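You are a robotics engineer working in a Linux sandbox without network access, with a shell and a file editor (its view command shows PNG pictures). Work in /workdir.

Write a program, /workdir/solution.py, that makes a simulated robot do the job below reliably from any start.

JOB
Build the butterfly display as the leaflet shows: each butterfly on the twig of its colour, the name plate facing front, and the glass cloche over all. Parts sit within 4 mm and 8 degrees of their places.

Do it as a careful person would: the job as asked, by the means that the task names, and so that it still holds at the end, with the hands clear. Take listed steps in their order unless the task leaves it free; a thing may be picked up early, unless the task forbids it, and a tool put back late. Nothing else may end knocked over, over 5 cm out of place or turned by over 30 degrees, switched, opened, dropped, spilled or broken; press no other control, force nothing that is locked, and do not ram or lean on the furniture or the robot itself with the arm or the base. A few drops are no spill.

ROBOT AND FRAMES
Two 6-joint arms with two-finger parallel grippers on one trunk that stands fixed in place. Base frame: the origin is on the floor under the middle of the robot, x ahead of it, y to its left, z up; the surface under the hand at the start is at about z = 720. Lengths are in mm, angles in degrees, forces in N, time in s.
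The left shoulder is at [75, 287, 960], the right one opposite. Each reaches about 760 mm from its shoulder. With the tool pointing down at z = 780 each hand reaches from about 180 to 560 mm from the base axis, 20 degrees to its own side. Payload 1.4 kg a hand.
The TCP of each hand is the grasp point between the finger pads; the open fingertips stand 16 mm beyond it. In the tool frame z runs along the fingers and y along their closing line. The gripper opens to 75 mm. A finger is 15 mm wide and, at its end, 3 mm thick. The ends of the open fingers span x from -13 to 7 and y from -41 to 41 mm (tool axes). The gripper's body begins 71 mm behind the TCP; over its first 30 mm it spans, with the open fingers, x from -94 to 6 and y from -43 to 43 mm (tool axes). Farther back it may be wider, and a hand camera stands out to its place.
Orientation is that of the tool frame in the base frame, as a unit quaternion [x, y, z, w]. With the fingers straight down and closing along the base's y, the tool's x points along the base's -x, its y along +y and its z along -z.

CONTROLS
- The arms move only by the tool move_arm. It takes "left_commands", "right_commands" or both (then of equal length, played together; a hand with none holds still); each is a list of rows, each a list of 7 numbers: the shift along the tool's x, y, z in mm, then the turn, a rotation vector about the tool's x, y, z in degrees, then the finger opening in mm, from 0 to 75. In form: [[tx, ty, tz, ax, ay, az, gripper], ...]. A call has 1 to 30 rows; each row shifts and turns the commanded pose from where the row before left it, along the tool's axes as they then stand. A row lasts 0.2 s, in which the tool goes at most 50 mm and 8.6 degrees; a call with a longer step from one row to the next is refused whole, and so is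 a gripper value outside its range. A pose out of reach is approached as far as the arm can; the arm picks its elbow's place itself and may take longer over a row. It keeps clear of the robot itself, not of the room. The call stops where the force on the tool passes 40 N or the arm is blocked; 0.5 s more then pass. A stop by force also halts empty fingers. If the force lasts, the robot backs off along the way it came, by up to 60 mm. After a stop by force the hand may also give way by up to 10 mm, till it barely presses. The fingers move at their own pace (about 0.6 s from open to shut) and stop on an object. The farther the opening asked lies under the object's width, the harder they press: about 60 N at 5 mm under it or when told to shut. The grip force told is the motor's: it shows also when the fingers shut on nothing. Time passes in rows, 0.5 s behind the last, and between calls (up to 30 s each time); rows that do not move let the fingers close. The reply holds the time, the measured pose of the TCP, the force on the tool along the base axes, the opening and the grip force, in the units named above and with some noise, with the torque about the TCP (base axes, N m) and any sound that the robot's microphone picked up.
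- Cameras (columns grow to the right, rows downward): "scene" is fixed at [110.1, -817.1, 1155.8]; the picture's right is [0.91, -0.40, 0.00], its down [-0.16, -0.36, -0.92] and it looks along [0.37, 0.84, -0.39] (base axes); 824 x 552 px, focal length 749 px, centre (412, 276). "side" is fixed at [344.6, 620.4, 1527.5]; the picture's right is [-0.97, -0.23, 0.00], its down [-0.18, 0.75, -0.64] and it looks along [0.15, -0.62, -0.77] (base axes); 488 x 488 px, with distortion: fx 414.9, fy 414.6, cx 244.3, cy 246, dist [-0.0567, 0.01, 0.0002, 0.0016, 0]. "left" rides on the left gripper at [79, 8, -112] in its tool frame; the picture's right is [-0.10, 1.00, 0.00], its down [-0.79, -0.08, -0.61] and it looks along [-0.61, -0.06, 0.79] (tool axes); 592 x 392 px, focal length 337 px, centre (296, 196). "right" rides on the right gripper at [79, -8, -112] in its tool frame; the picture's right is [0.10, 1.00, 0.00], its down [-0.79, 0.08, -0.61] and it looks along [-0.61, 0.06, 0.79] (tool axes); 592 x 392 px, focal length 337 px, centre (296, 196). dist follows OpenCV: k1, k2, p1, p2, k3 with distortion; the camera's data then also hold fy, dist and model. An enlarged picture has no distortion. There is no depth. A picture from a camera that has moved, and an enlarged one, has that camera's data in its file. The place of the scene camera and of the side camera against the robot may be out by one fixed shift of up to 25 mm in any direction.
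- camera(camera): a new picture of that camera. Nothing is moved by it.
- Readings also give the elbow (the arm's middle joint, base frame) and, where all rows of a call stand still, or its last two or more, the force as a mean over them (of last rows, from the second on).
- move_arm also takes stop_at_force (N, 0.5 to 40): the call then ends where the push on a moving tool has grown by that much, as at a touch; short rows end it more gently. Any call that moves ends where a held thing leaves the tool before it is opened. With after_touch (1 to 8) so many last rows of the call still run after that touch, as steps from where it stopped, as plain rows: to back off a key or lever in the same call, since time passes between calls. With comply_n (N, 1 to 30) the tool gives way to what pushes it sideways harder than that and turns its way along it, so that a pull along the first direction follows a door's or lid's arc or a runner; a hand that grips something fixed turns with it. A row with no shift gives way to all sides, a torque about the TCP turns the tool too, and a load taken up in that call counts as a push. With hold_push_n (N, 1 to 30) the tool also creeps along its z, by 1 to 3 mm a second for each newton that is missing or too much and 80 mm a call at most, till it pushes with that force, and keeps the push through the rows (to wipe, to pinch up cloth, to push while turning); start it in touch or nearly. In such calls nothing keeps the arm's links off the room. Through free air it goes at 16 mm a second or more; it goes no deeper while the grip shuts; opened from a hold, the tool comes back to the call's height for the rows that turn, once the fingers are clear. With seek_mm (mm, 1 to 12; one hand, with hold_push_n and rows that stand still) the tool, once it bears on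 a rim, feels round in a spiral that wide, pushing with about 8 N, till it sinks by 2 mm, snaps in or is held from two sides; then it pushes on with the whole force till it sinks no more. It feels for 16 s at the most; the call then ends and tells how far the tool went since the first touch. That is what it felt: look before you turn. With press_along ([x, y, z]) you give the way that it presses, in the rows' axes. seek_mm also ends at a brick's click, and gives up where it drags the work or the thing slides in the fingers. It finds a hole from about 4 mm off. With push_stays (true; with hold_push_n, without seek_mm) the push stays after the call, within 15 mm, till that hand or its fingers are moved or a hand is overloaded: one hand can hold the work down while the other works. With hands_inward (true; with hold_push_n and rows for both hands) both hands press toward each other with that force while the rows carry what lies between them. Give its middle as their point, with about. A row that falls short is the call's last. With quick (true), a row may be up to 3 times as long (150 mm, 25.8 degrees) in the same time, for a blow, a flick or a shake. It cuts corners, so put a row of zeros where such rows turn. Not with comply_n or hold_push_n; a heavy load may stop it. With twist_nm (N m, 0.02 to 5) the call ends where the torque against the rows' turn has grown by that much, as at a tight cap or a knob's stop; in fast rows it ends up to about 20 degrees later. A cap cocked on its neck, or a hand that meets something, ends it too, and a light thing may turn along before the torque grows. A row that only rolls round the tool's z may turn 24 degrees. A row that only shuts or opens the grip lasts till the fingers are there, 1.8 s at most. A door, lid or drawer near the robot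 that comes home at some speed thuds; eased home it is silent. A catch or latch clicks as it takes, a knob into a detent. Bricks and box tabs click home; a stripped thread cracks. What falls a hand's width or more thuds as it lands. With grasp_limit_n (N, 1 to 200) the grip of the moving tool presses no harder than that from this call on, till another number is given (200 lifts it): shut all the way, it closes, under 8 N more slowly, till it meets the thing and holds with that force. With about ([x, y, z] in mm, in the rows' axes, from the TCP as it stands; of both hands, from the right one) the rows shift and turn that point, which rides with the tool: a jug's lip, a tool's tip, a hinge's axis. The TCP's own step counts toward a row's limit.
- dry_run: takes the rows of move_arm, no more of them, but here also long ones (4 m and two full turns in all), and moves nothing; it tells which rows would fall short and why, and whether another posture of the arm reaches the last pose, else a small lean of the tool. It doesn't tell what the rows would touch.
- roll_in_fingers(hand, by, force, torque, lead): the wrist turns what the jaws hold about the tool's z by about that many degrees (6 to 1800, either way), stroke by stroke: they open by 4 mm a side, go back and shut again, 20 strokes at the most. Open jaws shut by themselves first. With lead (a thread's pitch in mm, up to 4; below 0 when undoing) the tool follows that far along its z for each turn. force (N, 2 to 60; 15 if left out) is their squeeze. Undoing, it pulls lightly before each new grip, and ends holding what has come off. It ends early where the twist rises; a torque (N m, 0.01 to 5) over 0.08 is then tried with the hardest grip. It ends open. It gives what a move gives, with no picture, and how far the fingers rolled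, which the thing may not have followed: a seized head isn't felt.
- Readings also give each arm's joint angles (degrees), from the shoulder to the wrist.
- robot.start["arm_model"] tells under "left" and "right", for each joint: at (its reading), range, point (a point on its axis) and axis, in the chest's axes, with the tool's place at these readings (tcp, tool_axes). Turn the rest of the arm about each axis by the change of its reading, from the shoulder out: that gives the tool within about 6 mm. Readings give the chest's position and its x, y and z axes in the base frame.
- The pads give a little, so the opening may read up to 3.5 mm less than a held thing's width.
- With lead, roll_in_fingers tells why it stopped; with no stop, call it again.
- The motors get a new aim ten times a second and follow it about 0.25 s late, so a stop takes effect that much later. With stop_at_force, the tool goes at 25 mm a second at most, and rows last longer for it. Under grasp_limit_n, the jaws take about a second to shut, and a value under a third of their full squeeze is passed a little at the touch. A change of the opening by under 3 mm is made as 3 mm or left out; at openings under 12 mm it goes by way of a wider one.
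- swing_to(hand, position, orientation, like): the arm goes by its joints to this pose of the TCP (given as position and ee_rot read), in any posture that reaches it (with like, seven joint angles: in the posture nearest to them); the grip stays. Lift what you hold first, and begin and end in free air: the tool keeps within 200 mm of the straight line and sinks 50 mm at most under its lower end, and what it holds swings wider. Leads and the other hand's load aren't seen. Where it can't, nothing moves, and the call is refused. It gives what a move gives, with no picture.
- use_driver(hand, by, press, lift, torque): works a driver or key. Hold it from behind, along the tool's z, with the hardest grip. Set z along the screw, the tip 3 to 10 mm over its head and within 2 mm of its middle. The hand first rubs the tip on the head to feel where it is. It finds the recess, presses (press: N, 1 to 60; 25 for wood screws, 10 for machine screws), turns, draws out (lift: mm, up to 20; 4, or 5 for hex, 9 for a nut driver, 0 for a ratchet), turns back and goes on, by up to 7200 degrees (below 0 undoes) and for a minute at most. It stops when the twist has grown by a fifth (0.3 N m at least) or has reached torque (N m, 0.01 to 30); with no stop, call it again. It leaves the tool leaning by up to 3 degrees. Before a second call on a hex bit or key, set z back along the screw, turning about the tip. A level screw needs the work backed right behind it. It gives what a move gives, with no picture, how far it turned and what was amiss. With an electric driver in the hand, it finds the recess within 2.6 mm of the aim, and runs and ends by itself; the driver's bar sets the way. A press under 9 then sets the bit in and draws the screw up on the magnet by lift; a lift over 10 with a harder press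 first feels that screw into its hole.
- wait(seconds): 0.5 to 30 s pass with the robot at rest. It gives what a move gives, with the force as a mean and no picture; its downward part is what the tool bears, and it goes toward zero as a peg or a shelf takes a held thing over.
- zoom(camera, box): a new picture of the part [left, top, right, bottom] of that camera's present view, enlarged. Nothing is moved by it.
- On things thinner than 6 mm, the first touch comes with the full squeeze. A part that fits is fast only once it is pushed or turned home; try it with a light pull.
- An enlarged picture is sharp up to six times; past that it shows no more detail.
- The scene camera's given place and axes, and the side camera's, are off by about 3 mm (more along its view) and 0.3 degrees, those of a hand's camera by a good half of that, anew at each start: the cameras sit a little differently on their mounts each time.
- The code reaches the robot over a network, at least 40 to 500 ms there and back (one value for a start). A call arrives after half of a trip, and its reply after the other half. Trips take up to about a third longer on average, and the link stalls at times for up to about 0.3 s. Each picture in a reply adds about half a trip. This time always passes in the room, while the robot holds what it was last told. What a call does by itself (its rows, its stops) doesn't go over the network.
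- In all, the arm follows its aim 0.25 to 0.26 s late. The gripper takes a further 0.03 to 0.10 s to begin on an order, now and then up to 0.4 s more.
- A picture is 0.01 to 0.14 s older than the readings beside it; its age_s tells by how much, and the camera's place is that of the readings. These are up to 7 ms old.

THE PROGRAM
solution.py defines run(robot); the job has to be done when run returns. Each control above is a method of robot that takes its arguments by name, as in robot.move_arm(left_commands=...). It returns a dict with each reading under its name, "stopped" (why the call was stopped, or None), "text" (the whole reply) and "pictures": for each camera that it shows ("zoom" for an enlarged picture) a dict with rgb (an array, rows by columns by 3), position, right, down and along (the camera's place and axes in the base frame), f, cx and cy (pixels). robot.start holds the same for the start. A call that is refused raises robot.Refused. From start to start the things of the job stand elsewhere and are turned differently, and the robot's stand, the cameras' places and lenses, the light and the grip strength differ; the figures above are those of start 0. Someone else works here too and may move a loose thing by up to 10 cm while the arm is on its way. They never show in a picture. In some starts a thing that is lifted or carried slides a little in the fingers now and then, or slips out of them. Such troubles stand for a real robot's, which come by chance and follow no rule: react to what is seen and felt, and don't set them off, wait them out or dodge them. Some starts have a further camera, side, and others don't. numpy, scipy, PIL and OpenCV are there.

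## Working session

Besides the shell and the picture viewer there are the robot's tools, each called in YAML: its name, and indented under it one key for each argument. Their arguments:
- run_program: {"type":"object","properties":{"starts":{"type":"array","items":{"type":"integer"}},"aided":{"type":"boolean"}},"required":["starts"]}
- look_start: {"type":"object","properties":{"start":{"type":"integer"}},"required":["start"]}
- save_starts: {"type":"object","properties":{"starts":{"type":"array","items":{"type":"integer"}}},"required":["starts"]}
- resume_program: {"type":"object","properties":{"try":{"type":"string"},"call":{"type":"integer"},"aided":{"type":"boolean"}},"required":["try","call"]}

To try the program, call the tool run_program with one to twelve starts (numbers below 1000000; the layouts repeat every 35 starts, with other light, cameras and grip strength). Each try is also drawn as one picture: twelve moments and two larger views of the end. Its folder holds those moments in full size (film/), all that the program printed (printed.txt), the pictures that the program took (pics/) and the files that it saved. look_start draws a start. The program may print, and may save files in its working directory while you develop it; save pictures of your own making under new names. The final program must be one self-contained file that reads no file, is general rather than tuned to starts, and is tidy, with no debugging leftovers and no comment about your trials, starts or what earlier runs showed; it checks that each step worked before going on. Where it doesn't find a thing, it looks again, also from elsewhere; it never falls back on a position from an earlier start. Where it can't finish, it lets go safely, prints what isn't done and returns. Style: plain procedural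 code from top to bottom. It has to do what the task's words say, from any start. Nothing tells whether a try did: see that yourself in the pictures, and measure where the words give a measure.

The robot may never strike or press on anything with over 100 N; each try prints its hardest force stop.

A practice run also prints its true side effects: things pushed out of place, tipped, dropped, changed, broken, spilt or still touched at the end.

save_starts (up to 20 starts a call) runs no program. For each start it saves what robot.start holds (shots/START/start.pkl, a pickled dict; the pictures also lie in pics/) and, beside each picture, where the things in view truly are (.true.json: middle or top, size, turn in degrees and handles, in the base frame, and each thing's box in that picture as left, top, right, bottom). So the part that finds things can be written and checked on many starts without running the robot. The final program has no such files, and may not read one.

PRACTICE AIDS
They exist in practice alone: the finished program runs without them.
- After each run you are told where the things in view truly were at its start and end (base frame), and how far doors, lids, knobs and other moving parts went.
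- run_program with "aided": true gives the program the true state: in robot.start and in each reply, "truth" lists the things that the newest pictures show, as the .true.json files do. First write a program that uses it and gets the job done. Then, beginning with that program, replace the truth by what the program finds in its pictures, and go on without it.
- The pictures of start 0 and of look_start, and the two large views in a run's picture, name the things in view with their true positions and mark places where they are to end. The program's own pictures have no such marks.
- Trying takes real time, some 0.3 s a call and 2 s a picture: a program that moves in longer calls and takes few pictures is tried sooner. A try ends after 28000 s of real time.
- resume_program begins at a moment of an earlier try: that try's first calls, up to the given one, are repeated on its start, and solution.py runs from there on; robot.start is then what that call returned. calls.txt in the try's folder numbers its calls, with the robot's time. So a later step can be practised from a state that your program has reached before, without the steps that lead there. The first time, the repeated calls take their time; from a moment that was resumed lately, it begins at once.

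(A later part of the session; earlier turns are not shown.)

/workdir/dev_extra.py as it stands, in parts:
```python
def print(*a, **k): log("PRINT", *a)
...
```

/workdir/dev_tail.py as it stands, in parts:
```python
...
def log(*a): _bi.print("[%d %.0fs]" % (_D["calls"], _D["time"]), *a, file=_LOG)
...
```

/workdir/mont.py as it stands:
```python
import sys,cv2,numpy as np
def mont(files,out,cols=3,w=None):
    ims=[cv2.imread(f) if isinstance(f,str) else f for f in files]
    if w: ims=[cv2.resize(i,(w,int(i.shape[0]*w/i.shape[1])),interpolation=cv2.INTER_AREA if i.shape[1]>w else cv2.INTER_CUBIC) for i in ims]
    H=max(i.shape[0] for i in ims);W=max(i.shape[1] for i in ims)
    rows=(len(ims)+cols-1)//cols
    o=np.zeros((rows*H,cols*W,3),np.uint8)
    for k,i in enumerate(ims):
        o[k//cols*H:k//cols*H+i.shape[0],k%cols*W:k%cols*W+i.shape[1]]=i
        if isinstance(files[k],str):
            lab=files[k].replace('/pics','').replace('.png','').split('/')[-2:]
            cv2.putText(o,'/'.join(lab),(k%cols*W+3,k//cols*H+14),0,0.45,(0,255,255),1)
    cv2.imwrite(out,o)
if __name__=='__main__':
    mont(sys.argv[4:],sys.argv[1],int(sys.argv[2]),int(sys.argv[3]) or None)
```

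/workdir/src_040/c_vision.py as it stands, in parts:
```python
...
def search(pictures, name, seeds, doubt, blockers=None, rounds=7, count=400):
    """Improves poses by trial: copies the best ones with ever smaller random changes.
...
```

```bash
cd /workdir && cat src/e_looking.py src/g_planning.py
```

```text
# ----------------------------------------------------------------- looking

def photograph(cell, arm, point, radius):
    """A picture by this hand's camera, enlarged to a ball round a point."""
    local = apply(inv(tool_of(arm) @ arm["camera"]), point)
    half = np.clip(radius * arm["f"] / max(local[2], 1) / arm["size"][1], 1 / 12, 0.5) * arm["size"]
    middle = np.clip(arm["centre"] + arm["f"] * local[:2] / max(local[2], 1), half, arm["size"] - half)
    reply = cell["robot"].zoom(camera=arm["hand"], box=[*map(float, middle - half), *map(float, middle + half)])
    shot = reply["pictures"]["zoom"]
    joints = joints_for(arm["hand"], camera_of(shot) @ inv(arm["lens"]))
    fingers = [(piece, inv(arm["camera"]) @ place) for piece, place in hand_pieces(arm["width"])[:8]]
    other = other_arm(cell, arm)
    picture = picture_from(shot, true_tool(arm, joints) @ arm["camera"], point, arm["balance"], fingers,
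                           arm_pieces(other, other["joints"], other["width"]))
    return dict(picture, joints=joints, play=arm["play"])


def standing_pieces(cell, without=()):
    """The pieces of all things at rest that can hide something."""
    return [piece for name, pose in cell["poses"].items() if name not in without
            for piece in placed_pieces(name, pose)]


def viewpoints(arm, point, distances, pitches):
    """Reachable joint angles that show a point beyond the fingertips, with the camera's places."""
    yaw, pitch, distance = (grid.ravel() for grid in
                            np.meshgrid(np.arange(-120, 121, 12.0), pitches, distances))
    tools = pointing(yaw, pitch)
    cameras = tools @ arm["camera"]
    eyes = point - distance[:, None] * (cameras[:, :3, :3] @ unit(np.array([0, -0.3, 1])))
    tools[:, :3, 3] = eyes - cameras[:, :3, 3]
    joints = rough_joints(arm, tools)
    reachable = joint_room(joints) > 4
    return joints[reachable], eyes[reachable]


def go_to_best(cell, arm, joints, costs, gap=25):
    """Travels to the cheapest of these postures that is clear; tells whether there was one.

    The hand rather keeps well away from the glass, which may have been moved.
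    """
    other = other_arm(cell, arm)
    if "cloche" in cell["poses"]:
        tools = inv(cell["poses"]["cloche"]) @ true_tool(arm, joints)
        corners = HAND_CORNERS @ np.swapaxes(tools[:, :3, :3], 1, 2) + tools[:, None, :3, 3]
        inside_by = np.minimum(190 - norm(corners[..., :2]), 225 - corners[..., 2]).max(axis=1)
        costs = costs + np.interp(inside_by, (0, 10, 100), (0, 10, 30))
    cloud = obstacles(cell, arm, other_at=other["joints"] if other["holds"] else REST)
    clear = (goal for goal in joints[np.argsort(costs)] if clearance(carried_pieces(arm, goal), cloud, gap) >= gap)
    return any(try_travel(cell, arm, goal) for goal in itertools.islice(clear, 8))


def look_at(cell, arm, point, radius, count, distances, side=np.zeros(3)):
    """Pictures of a ball round a point, from directions that differ well and lie toward a side."""
    pictures, other = [], other_arm(cell, arm)
    if norm(tool_of(other)[:2, 3] - point[:2]) < 300:
        stand_back(cell, other)
    joints, eyes = viewpoints(arm, point, distances, (-8, 4, 14, 24, 34))
    blind = hidden(point, eyes, [(piece, pose) for piece, pose in standing_pieces(cell)
                                 if depth_in(piece, apply(inv(pose), [point]))[0] < -3])
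    for _ in range(count):
        costs = (np.abs(joints - arm["joints"]).max(axis=1) / 8 + norm(eyes - point) / 12 + 25 * blind
                 - 70 * np.minimum(unit(eyes - point) @ side, 0.6))
        for picture in pictures:
            apart = np.degrees(np.arccos(np.clip(unit(eyes - point) @ unit(picture["pose"][:3, 3] - point), -1, 1)))
            costs += np.maximum(40 - apart, 0) ** 2 / 20
        if not go_to_best(cell, arm, joints, costs):
            raise Trouble("the %s hand finds no place to look from" % arm["hand"])
        pictures.append(photograph(cell, arm, point, radius))
    return pictures


def blobs(picture, colour, least):
    """Rays to the patches of a colour, largest first, with their areas in square radians."""
    mask = (colour_map(picture, colour, 1) > 127).astype(np.uint8)
    _, _, stats, middles = cv2.connectedComponentsWithStats(mask)
    areas = stats[1:, cv2.CC_STAT_AREA] / picture["f"] ** 2
    order = [index for index in np.argsort(-areas) if areas[index] > least]
    return rays(picture, middles[1:][order]), areas[order]


def sight_base(picture, guess, doubt):
    """The base's pose in one picture, with the weights of its six values; None if unsure."""
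    for _ in range(3):
        pose = search([picture], "base", [guess], doubt, [])[0]
        turns = fit_edges([picture], "base", pose, (20, 10), reaches=(5, 4, 3, 2))["pose"] @ spin(2, np.arange(0, 360, 1.5))
        pose = turns[colour_scores([picture], [SPOTS["base"]], turns, 2).argmax()]
        fit = fit_edges([picture], "base", pose, (20, 10), reaches=(4, 3, 2.5, 1.5, 1, 0.7), slack=(0.4, 0.04))
        if fit["support"] > 0.72:
            return fit["pose"], np.linalg.cholesky(inv(inv(fit["information"])[:6, :6])).T
    return None


def find_base(cell):
    """Looks over the table for the moss and makes the base's frame the table frame."""
    for point, hand in itertools.product(((490, -50, 0), (430, 100, 0), (520, -200, 0)), HANDS[::-1]):
        arm, point = cell["arms"][hand], np.array(point, float)
        joints, eyes = viewpoints(arm, point, (360, 390), (4, 16))
        travel(cell, arm, joints[np.abs(joints - REST).max(axis=1).argmin()])
        picture = photograph(cell, arm, point, 190)
        eye = picture["pose"][:3, 3]
        for ray in blobs(picture, "moss", 0.01)[0][:3]:
            middle = eye - ray * eye[2] / ray[2]
            sighting = sight_base(photograph(cell, arm, middle, 100), shift(middle), (12, 2))
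            if sighting:
                base = shift(sighting[0][:2, 3].tolist() + [0]) @ spin(2, heading(sighting[0][:, 0]))
                for each in cell["arms"].values():
                    each["mount"] = inv(base) @ each["mount"]
                cell["poses"].update(base=np.eye(4), tray=np.eye(4))
                return
        travel(cell, arm, REST)
    raise Trouble("the base was not found")


def fit_arm(arm, start, sightings, pictures):
    """Fits an arm's mounting, joint offsets, camera and lead to sightings of the base and of its fingertips."""
    shoulder, middle, tips = shift(SHOULDER[arm["hand"]]), SHAPES["base"]["middle"], SHAPES["fingertips"]["middle"]
    joints, play, seen, weights = map(np.array, zip(*sightings))
    views = [dict(picture, pose=arm["lens"], fingers=[], other_arm=[]) for picture in pictures]
    fingers = fit_edges(views, "fingertips", np.eye(4), (4, 0.01), reaches=FAR + (0.6, 0.6), slack=(0.05, 0.01))
    tips_seen = apply(inv(arm["lens"]) @ fingers["pose"], tips)
    tip_weights = (fingers["support"] > 0.4) / np.array([0.3, 0.3, 0.7])
    doubts = np.r_[np.repeat([25, 2, 1.5, 2.5, 1.5, 0.2], 3), 4, 4]

    def tuned(values):
        return dict(mount=start @ shoulder @ twist(values[:6]) @ inv(shoulder), offsets=values[6:12],
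                    camera=arm["lens"] @ twist(values[12:18]), lead=values[18:] + values[9:11] * (4.2, -1.5))

    def residuals(values):
        trial = dict(arm, play=play, **tuned(values))
        bases = true_tool(trial, joints) @ trial["camera"] @ seen
        errors = np.c_[bases[:, :3, :3] @ middle + bases[:, :3, 3] - middle, turn_of(bases)]
        return np.r_[(weights @ errors[..., None]).ravel(), values / doubts,
                     (apply(inv(trial["camera"]), tips) - tips_seen) * tip_weights]

    arm.update(tuned(least_squares(residuals, np.zeros(20), 7, 2.5)))


def calibrate(cell, arm):
    """Learns an arm's errors and its camera's colour cast from pictures of the base in ten postures.

    Tells whether the base stayed in sight.
    """
    start, sightings, pictures, greens, misses = arm["mount"], [], [], [], 0
    while len(sightings) < 10:
        if misses > 3 or len(pictures) > 20:
            return False
        early = len(sightings) < 2
        joints, eyes = viewpoints(arm, np.zeros(3), (330, 400) if early else (250, 320, 400), (-8, 4, 16, 28, 38))
        tips = true_tool(arm, joints)[:, 2, 3]
        costs = np.abs(joints - arm["joints"]).max(axis=1) / 8 + 1000 * (tips < (150 if early else 100))
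        if pictures:
            costs -= np.min([norm((joints - each["joints"]) * (2, 1, 1, 1, 1, 0.5)) for each in pictures], axis=0)
        any(go_to_best(cell, arm, joints, costs, gap) for gap in ((50, 35, 25) if early else (25,)))
        picture = photograph(cell, arm, np.zeros(3), 130 if early else 95)
        sighting = sight_base(picture, np.eye(4), (15, 2) if len(sightings) < 3 else (5, 1))
        pictures.append(picture)
        misses = 0 if sighting else misses + 1
        if sighting:
            sightings.append((picture["joints"], picture["play"], inv(picture["pose"]) @ sighting[0], sighting[1]))
            fit_arm(arm, start, sightings, pictures)
            moss = project(picture, apply(sighting[0], ring(55, 0)))
            greens.append(np.exp(np.median(sample(picture["log"], moss[None])[0], axis=0)) - DIMMEST)
    arm["balance"] = arm["balance"] * MOSS_RGB / np.median(greens, axis=0)
    stand_back(cell, arm)
    return True


# ---------------------------------------------------------------- planning

def grips_for(*holds):
    """Ways to hold a part, from (point, width, fingertips' reach past it, cost, headings, pitches)."""
    rows = np.array([(*point, width, bite, cost + abs(pitch) / 15, yaw, pitch)
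                     for point, width, bite, cost, headings, pitches in holds
                     for yaw in headings for pitch in pitches], float)
    width, bite, cost, yaw, pitch = rows[:, 3:].T
    return dict(tools=shift(rows[:, :3]) @ pointing(yaw, pitch) @ shift(np.outer(bite - 16, UP)),
                widths=width, costs=cost)


def sleeve_holds(sleeves):
    return [((*polar(radius, angle), top - 5), 12.2, 3, 6 * (radius > 0), range(0, 360, 15), range(-135, 136, 15))
            for radius, angle, top in sleeves.values()]


AROUND, LEANS, FINE_LEANS = range(0, 360, 10), range(-130, 131, 10), range(-130, 131, 5)
GRIPS = {
    "fir cone": grips_for(((0, 0, 23), 20.6, 5, 0, AROUND, LEANS),
                          ((0, 0, 17), 20, 4, 3, AROUND, [*range(-150, -89, 5), *range(90, 151, 5)])),
    "toadstool": grips_for(((0, 0, 33), 25, 5, 0, AROUND, LEANS),
                           ((0, 0, 17), 12.5, 3, 0, AROUND, [*range(-170, -89, 10), *range(90, 181, 10)])),
    "snail": grips_for(((0, 0, 20), 22, 6, 0, AROUND, LEANS), ((0, 0, 20), 22, 4, 9, AROUND, LEANS)),
    "name plate": grips_for(((0, 0, 22), 5, 5, 0, (90, -90), FINE_LEANS),
                            ((0, 0, 20), 56, -1, 8, (0, 180), FINE_LEANS),
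                            ((0, 0, 20), 56, -4, 9, (0, 180), FINE_LEANS)),
    "lower branch": grips_for(((0, 0, 52), 27, 8, 0, AROUND, LEANS), *sleeve_holds(LOWER_SLEEVES)),
    "upper branch": grips_for(((0, 0, 47), 19, 5, 2, AROUND, LEANS), *sleeve_holds(UPPER_SLEEVES)),
    "cloche": grips_for(((0, 0, 202), 26, 11, 0, AROUND, range(-90, 91, 5))),
    **dict.fromkeys(BUTTERFLIES, grips_for(*[
        ((0, 0, height), 12, bite, cost + extra, headings, FINE_LEANS)
        for height, bite, cost in ((17, 2, 0), (18.5, 2, 1), (18, 0, 2))
        for headings, extra in (((90, -90), 0), ((79, 101, -79, -101), 1.5))],
        *[((0, 0, height), 12, bite, 6, (0, 12, -12, 180, 168, -168), FINE_LEANS) for height, bite in ((18, 2), (14, 0))])),
}
# what each part sits on, where on that, and how deep it goes in
SEATS = {
    **{name: ("base", shift(*at, -8.7), 8.7) for name, at in RINGS.items()},
    "name plate": ("base", shift(SLOT_X, 0, -9), 9),
    "lower branch": ("base", shift(TRUNK_X, 0, -13.3), 13.3),
    "upper branch": ("lower branch", shift(0, 0, 50.2), 13.8),
    **{colour + " butterfly": (host, shift(*polar(radius, angle), top - 12), 12)
       for host, sleeves in (("lower branch", LOWER_SLEEVES), ("upper branch", UPPER_SLEEVES))
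       for colour, (radius, angle, top) in sleeves.items()},
    "cloche": ("base", shift(0, 0, -8.3), 7),
}
ROUND = (*RINGS, "cloche")
LYING_TILT = {"lower branch": 35, "upper branch": 0, "fir cone": 90, "snail": 90, "toadstool": 76}
# the holders on the tray that take each part, and the steps in degrees in which it fits them
SOCKETS = {"name plate": (HOLDERS["name plate"], 180),
           **dict.fromkeys(STANDS, (shift([(*at, -32) for at in STANDS.values()]), 90)),
           **{name: (HOLDERS[name], 20) for name in BUTTERFLIES}}
BACK_OFF, LIFT, CLOCHE_LIFT, SPARE_OPENING = 45.0, 35.0, 200.0, 14.0
TIGHTEST, NEVER = -2.5, -999.0


def seat_of(cell, name):
    host, place, _ = SEATS[name]
    return cell["poses"][host] @ place


def true_seat(cell, name):
    """A part's seat with each branch in the middle of its play."""
    host, place, _ = SEATS[name]
    return (true_seat(cell, host) if host in STANDS else cell["poses"][host]) @ place


def yaws_of(cell, name):
    """By how much a part is turned in its seat, and by how much against the base."""
    return turn_of(inv(np.array([seat_of(cell, name), true_seat(cell, name)])) @ cell["poses"][name])[:, 2]


def reach_merits(cell, name, pose, tools):
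    """For each hand and grip, 0 or less: how far the joints stay from their limits at this pose."""
    tools = pose @ tools
    above = np.flatnonzero((tools[:, 2, :3] @ HAND_CORNERS.T).min(axis=1) + tools[:, 2, 3] > TABLE)
    lift = shift(0, 0, CLOCHE_LIFT if name == "cloche" else LIFT)
    stages = np.array([tools[above], tools[above] @ shift(0, 0, -BACK_OFF), lift @ tools[above]])
    merits = np.full((2, len(tools)), NEVER)
    for side, hand in enumerate(HANDS):
        room = joint_room(rough_joints(cell["arms"][hand], stages)).min(axis=0)
        merits[side, above] = np.where(room > 1, np.minimum(room, 12) - 12, NEVER)
    return merits


def fits_hand(name, tool, width):
    """Whether the shut hand touches a part only with its pads."""
    own = apply(inv(tool), SHAPES[name]["cloud"])
    return all(depth_in(piece, own - place[:3, 3]).max() < -0.1 for piece, place in hand_pieces(width + 2))


def gap_at(arm, tool, width, cloud):
    """The least gap round the shut hand at a pose, and round the open hand on its way there."""
    gap = 6.0
    for back, spare in ((0, 0), (0, SPARE_OPENING), (BACK_OFF / 3, SPARE_OPENING), (BACK_OFF, SPARE_OPENING)):
        if gap > TIGHTEST:
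            joints = motor_joints(arm, tool @ shift(0, 0, -back))
            if joint_room(joints) < 0:
                return NEVER
            pieces = arm_pieces(arm, joints, width + spare)
            gap = min(gap, clearance(pieces if spare else pieces[:8], cloud, 6))
    return gap


def rocked(pose, yaws, tilts, yaw_cost):
    """A butterfly's pose turned on its pin and tipped toward the robot, each with its cost."""
    return [(shift(pose[:3, 3]) @ shift(0, 0, 10) @ spin(1, -tilt) @ shift(0, 0, -10) @ frame(pose[:3, :3])
             @ spin(2, yaw), yaw_cost * abs(yaw) + 1.5 * tilt) for yaw in yaws for tilt in tilts]


def starts_for(name, pose):
    """The poses that the grip may be aimed at, each with its cost."""
    return rocked(pose, (0,), (0, 4), 0) if name in BUTTERFLIES and tilt_of(pose) < 15 else [(pose, 0)]


def ends_for(name, seat):
    """The poses in which a part may go into its seat, each with its cost."""
    if name in BUTTERFLIES:
        return rocked(seat, (0, -3, 3), (0, 2), 2.5)
    return [(pose, 0) for pose in (seat @ UPRIGHTS if name in ROUND else [seat])]


def free_spots(cloud, radius):
    """Up to eight points of the tray, well apart, with more than this radius free round them."""
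    spots, found = sheet((-150, -420, 0), (270, 0, 0), (0, 840, 0), 15), []
    free = cKDTree(cloud[:2, (cloud[2] < 180) & (cloud[2] > TRAY + 1)].T).query(spots[:, :2])[0]
    while len(found) < 8 and free.max() > radius:
        found.append(spots[free.argmax()])
        free[norm(spots - found[-1]) < 90] = 0
    return found


def stopovers(cell, name, pose, cloud):
    """Where a part can be set down to be gripped anew: free holders and free places on the tray."""
    others = np.array([middle_of(other, place)[:2] for other, place in cell["poses"].items() if other != name])
    holders, step = SOCKETS.get(name, ((), 360))
    found = [place @ spin(2, yaw) for place in holders if norm(others - place[:2, 3]).min() > 40
             for yaw in range(0, 360, step)]
    attitudes = [frame(pose[:3, :3])] if name not in HOLDERS or tilt_of(pose) > 45 else []
    attitudes += [spin(1, LYING_TILT[name])] if name in LYING_TILT else []
    for spot in free_spots(cloud, SHAPES[name]["radius"] + 3):
        for attitude, yaw in itertools.product(attitudes, range(0, 360, 20)):
            placed = shift(spot) @ spin(2, yaw) @ attitude @ shift(-SHAPES[name]["middle"])
            found.append(shift(0, 0, -height_over_floor(name, placed)) @ placed)
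    return [(pose, 0) for pose in found]


def best_chain(merits, stages):
    """The best (from pose, to pose, grip) moves through stages of poses, with their merit."""
    totals, choices = np.zeros(len(stages[0])), []
    for here, there in zip(stages, stages[1:]):
        held = totals[:, None] + merits[here]
        placed = held.max(axis=0) + merits[there]
        grips, totals = placed.argmax(axis=1), placed.max(axis=1)
        choices.append((here, there, held[:, grips].argmax(axis=0), grips))
    index, chain = totals.argmax(), []
    for here, there, origins, grips in choices[::-1]:
        chain.insert(0, (here[origins[index]], there[index], grips[index]))
        index = origins[index]
    return totals.max(), chain


def plan(cell, name, regrip=False, away_from=None):
    """The next move of a part: into its seat, or to a stopover if no one grip will do; None if there is none.

    With away_from, a point, it only goes to a stopover well away from that.
    The more often the part has been tried, the more chance has a say in the grip.
    """
    holder, tries = holder_of(cell, name), cell["tries"][name]
    cloud = obstacles(cell, cell["arms"]["left"], [name], shove=2 * max(tries - 4, 0))
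    tools, widths, costs = (GRIPS[name][key] for key in ("tools", "widths", "costs"))
    costs = costs + RANDOM.uniform(0, 6 * max(tries - 1, 0), len(costs))
    if holder:
        tools, widths, costs = np.r_[[inv(holder["held"])], tools], np.r_[holder["width"], widths], np.r_[0, costs]
    now = held_pose(holder) if holder else cell["poses"][name]
    now = shift(0, 0, max(-height_over_floor(name, now), 0)) @ now
    poses, merits, checked = [], np.zeros((0, 2 * len(tools)), np.float32), set()

    def add(options):
        nonlocal merits
        poses.extend(pose for pose, _ in options)
        rows = [(reach_merits(cell, name, pose, tools) - cost - costs / 2).ravel() for pose, cost in options]
        merits = np.vstack([merits, *rows], dtype=np.float32)
        return np.arange(len(poses) - len(options), len(poses))

    def check(row, column):
        side, grip = divmod(column, len(tools))
        checked.add((row, column))
        if not (holder and grip == 0) and not fits_hand(name, tools[grip], widths[grip]):
            merits[:, [grip, grip + len(tools)]] = NEVER
            return False
        gap = gap_at(cell["arms"][HANDS[side]], poses[row] @ tools[grip], widths[grip], cloud)
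        merits[row, column] += 1 - 0.4 * (6 - gap) ** 2 + 8 * min(gap, 0) if gap > TIGHTEST else NEVER
        return gap > TIGHTEST

    def solve(stages):
        for effort in range(2500 * all(map(len, stages))):
            merit, chain = best_chain(merits, stages)
            fresh = [(row, grip) for *rows, grip in chain for row in rows if (row, grip) not in checked]
            if merit < NEVER / 2 or not fresh:
                return merit - 20 * len(chain), chain
            if all(check(row, grip) for row, grip in fresh):
                for row, grip in fresh:
                    merits[row, grip] += effort / 100
        return NEVER, []

    if away_from is None:
        goals = ends_for(name, seat_of(cell, name))
    else:
        goals = [goal for goal in stopovers(cell, name, now, cloud) if norm(middle_of(name, goal[0]) - away_from) > 130]
    starts, ends = add(starts_for(name, now)), add(goals)
    if holder:
        column = HANDS.index(holder["hand"]) * len(tools)
        merits[:, len(tools) - column] = merits[starts] = NEVER
        merits[0, column] = 0
        checked.add((0, column))
    merit, chain = (NEVER, []) if regrip else solve([starts, ends])
    if merit < -55 and not (merit > NEVER / 2 and (holder or name in HOLDERS)):
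        stops = add(stopovers(cell, name, now, cloud))
        if holder:
            merits[stops, len(tools) - column] = NEVER
        for count in (1, 2):
            if merit < -55 - 45 * (count - 1):
                merit, chain = max((merit, chain), solve([starts] + [stops] * count + [ends]))
        if holder and merit < NEVER / 2:
            merit, chain = solve([starts, stops])
    if merit < NEVER / 2:
        return None
    start, end, column = chain[0]
    side, grip = divmod(column, len(tools))
    return dict(hand=HANDS[side], tool=tools[grip], width=widths[grip], aim=inv(now) @ poses[start],
                end=poses[end], final=end in ends and away_from is None, away_from=away_from, merit=merit)
```

```bash
cd /workdir && export OMP_NUM_THREADS=1 && cat rates.py | head -40; python3 rates.py 33; grep -l DROP runs/*/log.txt | while read f; do echo $f $(grep -h DROP $f | cut -c1-100 | head -2); done
```

```text
import glob,re,sys,collections
import numpy as np
first=int(sys.argv[1])
d=collections.defaultdict(list)
for f in sorted(glob.glob('runs/*/log.txt')):
    run=f.split('/')[1]
    if int(run[:3])<first: continue
    L=open(f).read().split('\n')
    for i,l in enumerate(L):
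        m=re.search(r'is_seated (.*?) (True|False) \[(.*?)\]',l)
        if not m: continue
        name=m.group(1); e=np.array(m.group(3).split(),float)
        if np.abs(e[:3]).max()>15: continue
        p=re.search(r'match #(\d+) \[(.*?)\] %s .* r([\d.]+) s([\d.]+)'%name,L[i-1])
        if p: d[name].append((float(p.group(3)),float(p.group(4)),m.group(2),run,p.group(1),len(p.group(2).split(',')),e))
for n,v in d.items():
    v.sort(key=lambda x:x[0])
    r=np.array([x[0] for x in v])
    print(n,len(v),np.percentile(r,[0,2,10,50]).round(2),[(x[0],x[1],x[3][:3]+'/'+x[3][9:],x[4]) for x in v[:4]])
    for x in v:
        if x[2]=='False': print('      F',x)
fir cone 160 [0.68 0.71 0.77 0.82] [(0.68, 0.66, '040/211', '16'), (0.69, 0.65, '036/142', '18'), (0.7, 0.69, '035/121', '167'), (0.71, 0.77, '035/106', '14')]
snail 160 [0.61 0.7  0.77 0.85] [(0.61, 0.71, '036/161', '48'), (0.66, 0.7, '043/228', '44'), (0.69, 0.73, '036/142', '46'), (0.7, 0.81, '035/115', '44')]
toadstool 160 [0.58 0.72 0.75 0.79] [(0.58, 0.52, '036/151', '134'), (0.67, 0.68, '042/184', '320'), (0.71, 0.77, '035/110', '77'), (0.72, 0.74, '033/86', '165')]
name plate 160 [0.41 0.45 0.51 0.66] [(0.41, 0.9, '035/110', '192'), (0.43, 0.38, '042/184', '322'), (0.45, 0.91, '034/73', '83'), (0.45, 0.83, '035/115', '90')]
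      F (0.43, 0.38, 'False', '042_start184', '322', 4, array([-0.4,  1.8,  3.1, -3.4, -4.1, -2.1]))
      F (0.56, 0.73, 'False', '035_start121', '173', 4, array([ 2.4,  3.7, -3. ,  1.5, -1.6,  0.8]))
lower branch 41 [0.72 0.73 0.75 0.8 ] [(0.72, 0.75, '035/110', '120'), (0.73, 0.8, '036/161', '97'), (0.74, 0.77, '043/194', '147'), (0.75, 0.79, '035/121', '107')]
blue butterfly 119 [0.57 0.59 0.64 0.69] [(0.57, 0.55, '036/151', '355'), (0.58, 0.62, '033/86', '290'), (0.59, 0.55, '042/151', '296'), (0.6, 0.54, '042/151', '132')]
      F (0.69, 0.73, 'False', '035_start123', '125', 1, array([ 0.4,  3.1, -2. , -0.2, -0.5, -7.1]))
      F (0.83, 0.84, 'False', '035_start123', '120', 2, array([ 1.1, -0. , -0.6, -0.6, -0.9, -7.6]))
white butterfly 118 [0.42 0.51 0.57 0.7 ] [(0.42, 0.7, '035/110', '297'), (0.44, 0.7, '036/161', '317'), (0.51, 0.75, '035/74', '276'), (0.52, 0.59, '033/87', '276')]
      F (0.7, 0.73, 'False', '036_start161', '179', 4, array([ 0.3, -0.7,  0.2,  0.1,  2.7, -5.5]))
      F (0.73, 0.87, 'False', '036_start161', '188', 1, array([ 0.2,  0.6, -0.9,  0.4,  3.4, -5.2]))
green butterfly 116 [0.41 0.44 0.56 0.7 ] [(0.41, 0.57, '033/93', '289'), (0.42, 0.61, '033/89', '268'), (0.43, 0.44, '036/151', '359'), (0.48, 0.47, '034/88', '396')]
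      F (0.54, 0.5, 'False', '035_start123', '366', 4, array([ 5.4, -0.5,  2.4, -3.9, -6.1,  2.1]))
orange butterfly 121 [0.44 0.53 0.63 0.67] [(0.44, 0.63, '036/151', '215'), (0.53, 0.56, '034/88', '229'), (0.53, 0.5, '035/110', '184'), (0.54, 0.6, '043/228', '245')]
      F (0.53, 0.56, 'False', '034_start88', '229', 1, array([-2. ,  1.8,  0.7, -6.7, -7.6,  3.4]))
      F (0.54, 0.6, 'False', '043_start228', '245', 1, array([-4.9,  2.5, -0.4,  1. ,  0.8, 14. ]))
      F (0.66, 0.69, 'False', '035_start110', '180', 2, array([ 0. ,  0.4, -0.4, -0. , -3.3,  5.2]))
      F (0.67, 0.66, 'False', '034_start88', '225', 2, array([-0.1,  0.3,  0.2, -0.5, -1. , -6.2]))
      F (0.67, 0.69, 'False', '043_start228', '241', 2, array([-0.3,  0.6, -0.2, -1.1,  0.8, -6.8]))
upper branch 38 [0.68 0.7  0.75 0.82] [(0.68, 0.7, '036/151', '245'), (0.71, 0.68, '043/247', '218'), (0.73, 0.72, '036/142', '181'), (0.74, 0.73, '042/151', '201')]
pink butterfly 75 [0.43 0.47 0.6  0.72] [(0.43, 0.81, '034/77', '214'), (0.44, 0.62, '042/151', '214'), (0.5, 0.69, '036/142', '272'), (0.52, 0.54, '042/151', '304')]
      F (0.67, 0.66, 'False', '035_start110', '227', 2, array([ 0.5, -0.3, -0.6, -0.4, -0.3,  5.1]))
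yellow butterfly 77 [0.51 0.56 0.65 0.72] [(0.51, 0.59, '034/83', '225'), (0.56, 0.58, '034/83', '290'), (0.56, 0.58, '042/151', '229'), (0.57, 0.61, '040/267', '227')]
      F (0.57, 0.61, 'False', '040_start267', '227', 2, array([ 0.8, -0.9,  0.4,  0.7,  0.3, -5.3]))
      F (0.65, 0.72, 'False', '033_start93', '226', 1, array([ 0.9, -0.9, -0.1, -0.3,  0.3,  5.9]))
      F (0.73, 0.68, 'False', '033_start93', '222', 2, array([ 0.6, -0.8,  0.3, -1.2,  0. ,  5.5]))
      F (0.73, 0.77, 'False', '035_start123', '277', 1, array([ 2.2, -2.9, -1.5, -2.8, -1.2, 38.5]))
purple butterfly 74 [0.41 0.55 0.65 0.71] [(0.41, 0.6, '036/151', '319'), (0.53, 0.53, '042/151', '256'), (0.58, 0.59, '034/83', '292'), (0.6, 0.59, '042/151', '308')]
teal butterfly 76 [0.48 0.52 0.6  0.68] [(0.48, 0.56, '036/151', '332'), (0.49, 0.5, '033/86', '304'), (0.55, 0.65, '036/157', '595'), (0.56, 0.69, '033/87', '290')]
red butterfly 76 [0.42 0.5  0.62 0.72] [(0.42, 0.51, '036/151', '371'), (0.44, 0.55, '036/151', '345'), (0.57, 0.55, '042/151', '286'), (0.58, 0.58, '034/83', '270')]
cloche 37 [0.62 0.62 0.63 0.67] [(0.62, 0.64, '036/161', '346'), (0.62, 0.64, '040/194', '297'), (0.63, 0.67, '033/89', '299'), (0.63, 0.67, '033/93', '322')]
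runs/032_start44/log.txt [104 196s] DROP fir cone phase 3 [-49. 206. 48.]
runs/032_start51/log.txt [439 682s] DROP green butterfly phase 1 [ 55. -142. -17.] [843 1440s] DROP orange butterfly phase 2 [ 55. -289. 5.]
runs/032_start52/log.txt [369 508s] DROP white butterfly phase 3 [ 50. -104. 65.] [412 575s] DROP green butterfly phase 3 [ 56. -138. 45.]
runs/032_start54/log.txt [158 279s] DROP snail phase 1 [-62. 365. -19.] [304 525s] DROP name plate phase 3 [-121. 1. 9.]
runs/032_start55/log.txt [96 183s] DROP fir cone phase 2 [-53. 364. -2.] [166 295s] DROP snail phase 1 [ 9. 212. -20.]
runs/032_start58/log.txt [97 191s] DROP fir cone phase 3 [-32. 312. 137.] [188 324s] DROP snail phase 2 [-142. 281. -1.]
```

```bash
cd /workdir && cat dev_extra.py; cat sinks.py
```

```text
def print(*a, **k): log("PRINT", *a)
_install2 = install
def install(cell, name):
    if _D["calls"] > 1400 or cell["tries"][name] > 7: log("ABORT"); _print("abort at", name); raise SystemExit
    return _install2(cell, name)
# sinks.py RUN/START... : pin path by the readings in each sink (failed ones, or all with ALL=1)
exec(open('/workdir/devlib.py').read())
import re
for a in sys.argv[1:]:
    r=tuple(map(int,a.split('/'))); L=pickle.load(open(rundir(r)+'/log.pkl','rb'))['moves']; T=open(rundir(r)+'/log.txt').read().split('\n'); ns=numbers(r)
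    obs=[(int(l[1:].split()[0]),list(map(float,re.search(r'off \[(.*?)\]',l)[1].split()))) for l in T if '] observe off' in l]
    for l in T:
        if '] sink' not in l or (not os.environ.get('ALL') and 'TROUBLE' not in l): continue
        end=int(l[1:].split()[0]); M=meta(r,[n for n in ns if n<=end][-1]); h=[h for h in HANDS if M['arms'][h]['holds']][0]; name=M['arms'][h]['holds']; entry=SEATS[name][2]
        if os.environ.get('N','') not in name: continue
        c0=[c for c,o in obs if c<=end and o[2]>entry+1][-1]; M=meta(r,[n for n in ns if n>c0][0]); arm=M['arms'][h]; seat=seat_of(M,name); out=[]
        for call,hh,k,rep,cmd in L:
            if c0-3<call<=end and hh==h:
                p=(inv(seat)@true_tool(arm,joints_for(h,reading_of(rep,h)))@arm['held'])[:3,3]; out.append('(%.1f %.1f %.1f)'%(p[0],p[1],p[2]-entry))
        print(a,end,name[:4],'FAIL' if 'TROUBLE' in l else 'ok',''.join(out),'seen',[np.round(np.array(o[:3])-[0,0,entry],1).tolist() for c,o in obs if c0<c<=end])
```

```bash
cd /workdir && export OMP_NUM_THREADS=1 && python3 - <<'E'
import glob,re,collections
d=collections.Counter(); f_=collections.Counter(); per=collections.Counter()
for f in sorted(glob.glob('runs/*/log.txt')):
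    run=f.split('/')[1]
    if int(run[:3])<33: continue
    name=None
    for l in open(f):
        m=re.search(r'\] plan (.*?) merit',l)
        if m: name=m[1]
        if '] sink' in l:
            d[name]+=1
            if 'TROUBLE' in l: f_[name]+=1; per[run]+=1
print({n:(f_[n],d[n]) for n in d}); print(per)
E
python3 sinks.py 43/228 43/247 43/254 42/176 | cut -c1-330
```

```text
{'fir cone': (3, 45), 'snail': (2, 44), 'toadstool': (5, 47), 'name plate': (6, 49), 'lower branch': (2, 45), 'blue butterfly': (1, 42), 'white butterfly': (3, 46), 'green butterfly': (3, 44), 'orange butterfly': (18, 67), 'upper branch': (1, 39), 'pink butterfly': (3, 42), 'yellow butterfly': (0, 40), 'purple butterfly': (3, 41), 'teal butterfly': (2, 41), 'red butterfly': (6, 44), 'cloche': (0, 37)}
Counter({'043_start228': 8, '036_start151': 7, '033_start86': 4, '042_start176': 4, '034_start74': 3, '043_start247': 3, '033_start87': 2, '035_start110': 2, '035_start115': 2, '035_start123': 2, '035_start74': 2, '036_start161': 2, '042_start151': 2, '033_start79': 1, '033_start89': 1, '033_start90': 1, '034_start70': 1, '034_start73': 1, '034_start77': 1, '034_start83': 1, '034_start88': 1, '035_start121': 1, '036_start152': 1, '036_start157': 1, '040_start151': 1, '040_start211': 1, '041_start224': 1, '043_start254': 1})
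43/228 560 oran FAIL (-0.8 -0.6 2.1)(0.2 -0.3 2.6)(0.4 -0.7 2.4)(2.3 -0.9 -1.4)(1.9 -0.4 -2.2)(1.5 -1.2 2.0) seen [[1.8, 0.7, -0.5]]
43/228 591 oran FAIL (0.4 0.0 4.9)(0.8 -0.0 4.8)(-0.5 -1.2 0.8)(0.8 -1.4 2.2)(-0.5 -0.6 2.9)(0.7 0.1 1.8)(-0.2 0.7 1.0)(-0.2 -0.3 -3.0)(0.2 -0.2 -3.3)(0.3 0.1 4.5) seen [[-0.1, -0.5, -0.2]]
43/228 612 oran FAIL (-0.7 0.5 4.1)(-0.4 0.8 1.5)(-0.2 0.0 1.3)(0.3 -0.2 -3.6)(0.0 -0.3 -4.4)(0.8 0.0 5.9) seen [[-0.3, 3.0, -0.3]]
43/228 631 oran FAIL (0.5 -0.1 6.3)(-0.1 -0.1 2.9)(-0.3 0.4 2.9)(-0.2 -1.0 -5.5)(1.6 -1.1 3.2) seen [[-1.0, 2.1, -0.4]]
43/228 667 oran FAIL (0.2 -0.8 3.9)(-0.3 -0.2 1.5)(0.8 -1.0 3.2)(1.3 -1.9 4.0)(1.0 -1.3 2.3)(-0.2 -0.6 0.8)(0.3 -0.3 -4.2)(0.3 -0.1 -4.1)(0.0 -1.4 3.1) seen [[-0.5, 4.3, 0.1]]
43/228 695 oran FAIL (-97.2 -250.6 -14.5)(-98.5 -252.0 -18.1)(-98.9 -252.4 -17.5)(-97.3 -252.2 -16.6)(-97.6 -253.3 -18.1)(-97.2 -253.1 -20.5)(-97.1 -252.8 -20.8)(-96.1 -253.1 -16.8)(-99.5 -253.2 -19.4)(-99.0 -252.2 -17.9)(-97.3 -251.7 -17.9)(-96.2 -252.6 -20.7)(-95.7 -252.4 -20.8)(-96.9 -252.1 -17.0)(-96.9 -252.1 -17.0) seen []
43/228 746 oran FAIL (-0.3 1.5 4.7)(0.5 2.3 3.6)(-0.7 2.1 2.0)(-0.8 1.6 1.7)(-0.5 0.4 -4.5)(-0.2 0.4 3.8) seen [[-2.4, 4.2, -0.6]]
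43/228 824 oran FAIL (0.2 -0.6 4.3)(1.4 -0.1 3.7)(-0.1 1.9 2.3)(-0.3 1.7 2.3)(-0.1 0.7 -3.2)(0.3 0.5 -3.7)(-0.1 0.2 2.4) seen [[-1.2, 2.5, -0.5]]
43/247 410 whit FAIL (1.0 -0.2 7.0)(0.3 -0.2 1.7)(2.8 1.5 -5.2)(0.3 -0.5 3.2) seen [[-0.7, -0.8, -0.8]]
43/247 440 whit FAIL (-61.9 -285.4 -60.5)(-62.1 -284.8 -65.0)(-62.5 -284.4 -64.2)(-60.7 -285.9 -62.0)(-60.6 -285.8 -62.3)(-60.7 -285.7 -62.3)(-62.3 -284.7 -64.5)(-62.3 -284.8 -64.7)(-62.4 -285.0 -64.0)(-59.3 -285.3 -67.0)(-59.0 -284.8 -67.1)(-59.9 -285.1 -61.7)(-62.3 -285.0 -64.8)(-62.3 -284.8 -64.7)(-60.3 -287.3 -61.0)(-62.4 -2
43/247 587 oran FAIL (-2.1 -0.4 3.0)(-0.2 -0.5 2.3)(-0.1 -0.8 2.1)(0.0 -1.6 2.2)(1.3 -3.7 -3.9)(1.1 -2.2 -4.2)(1.5 -3.3 1.8) seen [[1.2, 1.9, 0.3]]
43/254 466 oran FAIL (0.5 0.4 1.8)(0.2 0.5 7.9) seen []
42/176 116 fir  FAIL (0.2 -0.5 4.5)(1.2 -0.2 3.1)(0.1 1.0 -0.1)(0.7 0.9 2.9)(1.8 -0.4 -2.7)(1.4 -0.7 -2.9)(0.3 1.2 0.5) seen [[-1.3, 0.3, -2.4]]
42/176 616 uppe FAIL (0.4 0.2 5.8)(-1.1 -0.5 0.7)(-0.5 -0.3 2.4)(0.8 0.5 -3.5)(0.8 0.5 -3.5)(1.3 1.0 4.6) seen [[0.3, 0.5, -2.6]]
42/176 800 teal FAIL (0.1 -1.2 4.4)(1.1 -0.4 3.2)(0.8 -0.6 3.1)(0.1 -0.0 1.4)(2.9 -0.0 -3.2)(2.5 -0.3 -3.8)(-0.7 0.3 0.4) seen [[-1.0, 0.9, -0.1]]
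42/176 822 teal FAIL (0.2 1.1 5.2)(-0.0 0.5 2.8)(-0.0 0.5 2.8)(4.6 -0.8 -3.9) seen []
```

```bash
cd /workdir && cat devlib.py sh.py; cat dev_tail.py | head -90
```

```text
# development helpers on top of the production modules
import glob,pickle,time,sys,os
sys.path.insert(0,'/workdir')
for f in sorted(glob.glob('/workdir/src/*.py')): exec(compile(open(f).read(),f,'exec'))
from mont import mont
np.set_printoptions(precision=2,suppress=True,linewidth=170)
def draw(picture,bodies,blockers=(),scale=1,cam=None,crop=None):
    p=dict(picture); p['pose']=picture['pose'] if cam is None else cam
    I=np.clip(np.maximum(np.exp(p['log'])-.04,0)[:,:,::-1]**.75*255,0,255).astype('u1'); I=cv2.resize(I,None,fx=scale,fy=scale,interpolation=cv2.INTER_CUBIC)
    for b in bodies:
        oth=[x for o in bodies if o is not b for x in placed_pieces(o['name'],o['pose'])]
        X=outline(p,b['name'],b['pose'],oth+list(blockers))[0]
        for u in (project(p,apply(b['pose'],X))+.5)*scale-.5: cv2.circle(I,tuple((u*4).astype(int)),4,(255,255,0),-1,cv2.LINE_AA,2)
    return I
def old(run):
    import meas
    out={}
    for n,p in meas.loadc(run).items():
        if p['cam'] not in HANDS: continue
        w=p['last'][p['cam']+'_width']
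        out[n]=lambda p=p,w=w:picture_from(dict(p,rgb=meas.img(p)),p['T'],np.ones(3),[(a,p['tool'][p['cam']]@b) for a,b in hand_pieces(w)[:8]])
    return out
def show(pose): return np.r_[pose[:3,3],turn_of(pose)]
_ALL=[*FINGERS[-1],*FINGERS[1],*PALM,*ARM_PIECES.values()]
def rundir(r): return glob.glob(f'/workdir/runs/{r:03d}_*')[0] if isinstance(r,int) else f'/workdir/runs/{r[0]:03d}_start{r[1]}'
def numbers(r): return sorted(int(f[-8:-4]) for f in glob.glob(rundir(r)+'/p[0-9]*.pkl'))
def meta(r,n):
    m=pickle.load(open(f'{rundir(r)}/p{n:04d}.pkl','rb'))
    for a in m['arms'].values(): a.setdefault('lead',np.zeros(2))
    return m
def pic(r,n,balance=None):
    m=meta(r,n); rgb=cv2.imread(f'{rundir(r)}/p{n:04d}.png')[:,:,::-1]
    p=picture_from(dict(m['shot'],rgb=rgb),m['pose'],m['point'],m['arms'][m['hand']]['balance'] if balance is None else balance,[(_ALL[i],inv(m['pose'])@b) for i,b in m['blockers'][:8]],[(_ALL[i],b) for i,b in m['blockers'][8:]]); p.update(n=n,hand=m['hand']); return p
def true_base(s):
    import json
    b=[x for x in json.load(open(glob.glob(f'/workdir/shots/{s}/pics/*scene.true.json')[0]))['things'] if 'base' in x['name']][0]
    return shift(*b['centre'][:2],765)@spin(2,b['yaw']+90)
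# sh.py RUN START items...   item = #fit  or picture number
import sys
from devlib import *
r=(int(sys.argv[1]),int(sys.argv[2])); L=pickle.load(open(rundir(r)+'/log.pkl','rb')); out=[]; W=int(os.environ.get('W',592)); COLS=int(os.environ.get('C',3))
for it in sys.argv[3:]:
    if it[0]=='f':
        call,ns,bodies,cams=L['fits'][int(it[1:])]
        for n,cam in zip(ns,cams):
            p=pic(r,n); I=draw(p,bodies,(),1,cam) if not os.environ.get('RAW') else draw(p,[]); out.append((I,f'{it} p{n} {p["hand"]}'))
    else: p=pic(r,int(it)); out.append((draw(p,[]),f'p{it} {p["hand"]}'))
ims=[]
for I,t in out:
    I=cv2.resize(I,(W,W*392//592),interpolation=cv2.INTER_AREA if W<592 else cv2.INTER_CUBIC); cv2.putText(I,t,(4,14),0,.5,(0,255,255),1); ims.append(I)
while len(ims)%COLS: ims.append(ims[0]*0)
cv2.imwrite('/workdir/v/a.png',np.vstack([np.hstack(ims[i:i+COLS]) for i in range(0,len(ims),COLS)]))


# ======================================================= development logging
import pickle as _pk, time as _tm, traceback as _tb, os as _os
np.set_printoptions(precision=2, suppress=True, linewidth=200)
_D = dict(n=0, calls=0, t0=_tm.time(), time=0, cell=None)
_LOG = open("log.txt", "w", buffering=1)
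import builtins as _bi
def log(*a): _bi.print("[%d %.0fs]" % (_D["calls"], _D["time"]), *a, file=_LOG)
def _show(pose): return np.r_[pose[:3, 3], turn_of(pose)]
class _Proxy:
    def __init__(s, r): s.r = r; s.start = r.start; s.Refused = r.Refused
    def __getattr__(s, name):
        def f(**k):
            r = getattr(s.r, name)(**k); _D["calls"] += 1; _D["reply"] = r; _D["time"] = r.get("time", _D["time"])
            if name == "move_arm":
                h = "left" if "left_commands" in k else "right"
                _D.setdefault("moves", []).append((_D["calls"], h, k, {a: b for a, b in r.items() if a != "pictures"}, _D["cell"]["arms"][h]["command"].copy()))
                odd = [l for l in r["text"].split("\n") if ":" not in l or any(w in l.lower() for w in ("reach", "short", "sound", "heard", "thud", "click", "seek", "felt"))]
                if r["stopped"] or odd: log("   !", h, r["stopped"], odd)
            return r
        return f
_PIECES = {id(p): i for i, p in enumerate([*FINGERS[-1], *FINGERS[1], *PALM, *ARM_PIECES.values()])}
_photograph = photograph
def photograph(cell, arm, point, radius):
    p = _photograph(cell, arm, point, radius); p["n"] = _D["calls"]; shot = _D["reply"]["pictures"]["zoom"]
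    cv2.imwrite("p%04d.png" % p["n"], shot["rgb"][:, :, ::-1])
    _pk.dump(dict(shot={a: b for a, b in shot.items() if a != "rgb"}, pose=p["pose"], hand=arm["hand"], point=point, radius=radius, arms=cell["arms"], poses=cell["poses"],
                  blockers=[(_PIECES[id(a)], p["pose"] @ b) for a, b in p["fingers"]] + [(_PIECES[id(a)], b) for a, b in p["other_arm"]]), open("p%04d.pkl" % p["n"], "wb"))
    return p
def _trace(name, fmt):
    g = globals().get(name)
    if g is None: return
    def f(*a, **k):
        t = _tm.time()
        try: r = g(*a, **k)
        except Trouble as e: log(name, "TROUBLE", e); raise
        try: log(name, fmt(r, *a, **k), "(%.1fs)" % (_tm.time() - t))
        except Exception as e: log(name, "fmt error", repr(e))
        return r
    globals()[name] = f
def _record(pictures, name, pose):
    _D.setdefault("fits", []).append((_D["calls"], [p.get("n") for p in pictures], [dict(name=name, pose=pose)], [p["pose"] for p in pictures]))
    return "#%d %s" % (len(_D["fits"]) - 1, [p.get("n") for p in pictures])
_fit_edges = fit_edges
def fit_edges(pictures, name, *a, **k):
    r = _fit_edges(pictures, name, *a, **k); _D["last"] = (_D.get("last", []) + [r])[-16:]; return r
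def _match_text(r, cell, pictures, name, pose, doubt, slack=None):
    f = [f for f in _D["last"] if np.allclose(f["pose"], r[0])][0]
    return "%s %s %s d%s r%.2f s%.2f" % (_record(f["pictures"], name, r[0]), name, _show(r[0]).round(1), np.r_[r[0][:3, 3] - pose[:3, 3], turn_of(r[0] @ inv(pose))].round(1), r[1], f["support"])
def _reg_text(r, cell, pictures, host, blockers=()):
    if r is None: return "%s %s NONE" % (_record(pictures, host, cell["poses"][host]), host)
    c = cell["poses"][host][:3, 3]
    return "%s %s s%.2f tilt %.1f yaw %.1f %s" % (_record(r, host, cell["poses"][host]), host, _D["last"][-1]["support"], tilt_of(cell["poses"][host]), turn_of(cell["poses"][host])[2], " ".join(str((apply(a["pose"] @ inv(b["pose"]), c) - c).round(1)) for a, b in zip(r, pictures)))
_match = match
_trace("match", _match_text)
_trace("registered", _reg_text)
_trace("fit_held", lambda r, cell, pictures, name, start: "%s s%.2f d%s" % (_record(r["pictures"], name, r["pose"]).split(" [")[0], r["support"], _show(inv(start) @ r["pose"]).round(1)))
_trace("observe", lambda r, cell, arm, host, place: "off %s drift %s" % (_show(inv(cell["poses"][host] @ place) @ r[0]).round(1), r[1].round(1)))
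_trace("follow_base", lambda r, cell, pictures: "%s fit %s s%.2f" % (_show(cell["poses"]["base"]).round(1), _show(_D["last"][-1]["pose"]).round(1), _D["last"][-1]["support"]))
_guesses, _loud = guesses, match
def guesses(cell, pictures, name):
    global match
    match = _match
    try: g = _guesses(cell, pictures, name)
    finally: match = _loud
    log("guesses", name, np.array([x[1] for x in g]), (middle_of(name, g[0][0]).round(), "tilt %.0f" % tilt_of(g[0][0])) if g else None); return g
def _grip_text(T):
    y = heading(T[:, 1]) - 90; d = spin(2, -y) @ T
    return "%s y%.0f p%.0f" % ((T @ [0, 0, 14, 1])[:3].round().astype(int), wrap(y), np.degrees(np.arctan2(d[0, 2], -d[2, 2])))
_trace("plan", lambda m, cell, name, *a, **k: m and "%s merit %.0f %s %s %s" % (name, m["merit"] + 20, m["hand"], _grip_text(m["tool"]), "" if m["final"] else "STOP HANDOVER" if m["end"] is None else "STOP %s" % _show(m["end"]).round()))
_trace("plan_hand_over", lambda r, cell, giver: "%s w%.0f %s at %s" % (r[1]["hand"], r[1]["width"], _grip_text(r[1]["tool"]), _show(r[0]).round()))
_trace("take", lambda r, cell, name, move: "width %.1f" % cell["arms"][move["hand"]]["width"])
_trace("sink", lambda r, cell, arm, host, place, entry: "%s" % (held_pose(arm)[:3, 3] - (cell["poses"][host] @ place)[:3, 3]).round(1))
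_trace("is_seated", lambda r, cell, name: "%s %s %s" % (name, r, _show(inv(seat_of(cell, name)) @ cell["poses"][name]).round(1)))
for _n in ("put", "locate", "set_down", "review"): _trace(_n, lambda r, *a, **k: "")
_install = install
def install(cell, name):
    _pk.dump({k: v for k, v in cell.items() if k != "robot"}, open("cp%04d.pkl" % _D["calls"], "wb")); log("=====", name)
    return _install(cell, name)
_print = _bi.print
def print(*a, **k):
    if "file" not in k: log("PRINT", *a)
    _print(*a, **k)
_trace("calibrate", lambda r, cell, arm: (r, arm["hand"], arm["offsets"], arm["lead"], _show(arm["mount"]), _show(inv(arm["lens"]) @ arm["camera"])))
_new_arm = new_arm
_send = send
def send(cell, *a, **k):
    _D["cell"] = cell
    return _send(cell, *a, **k)
```

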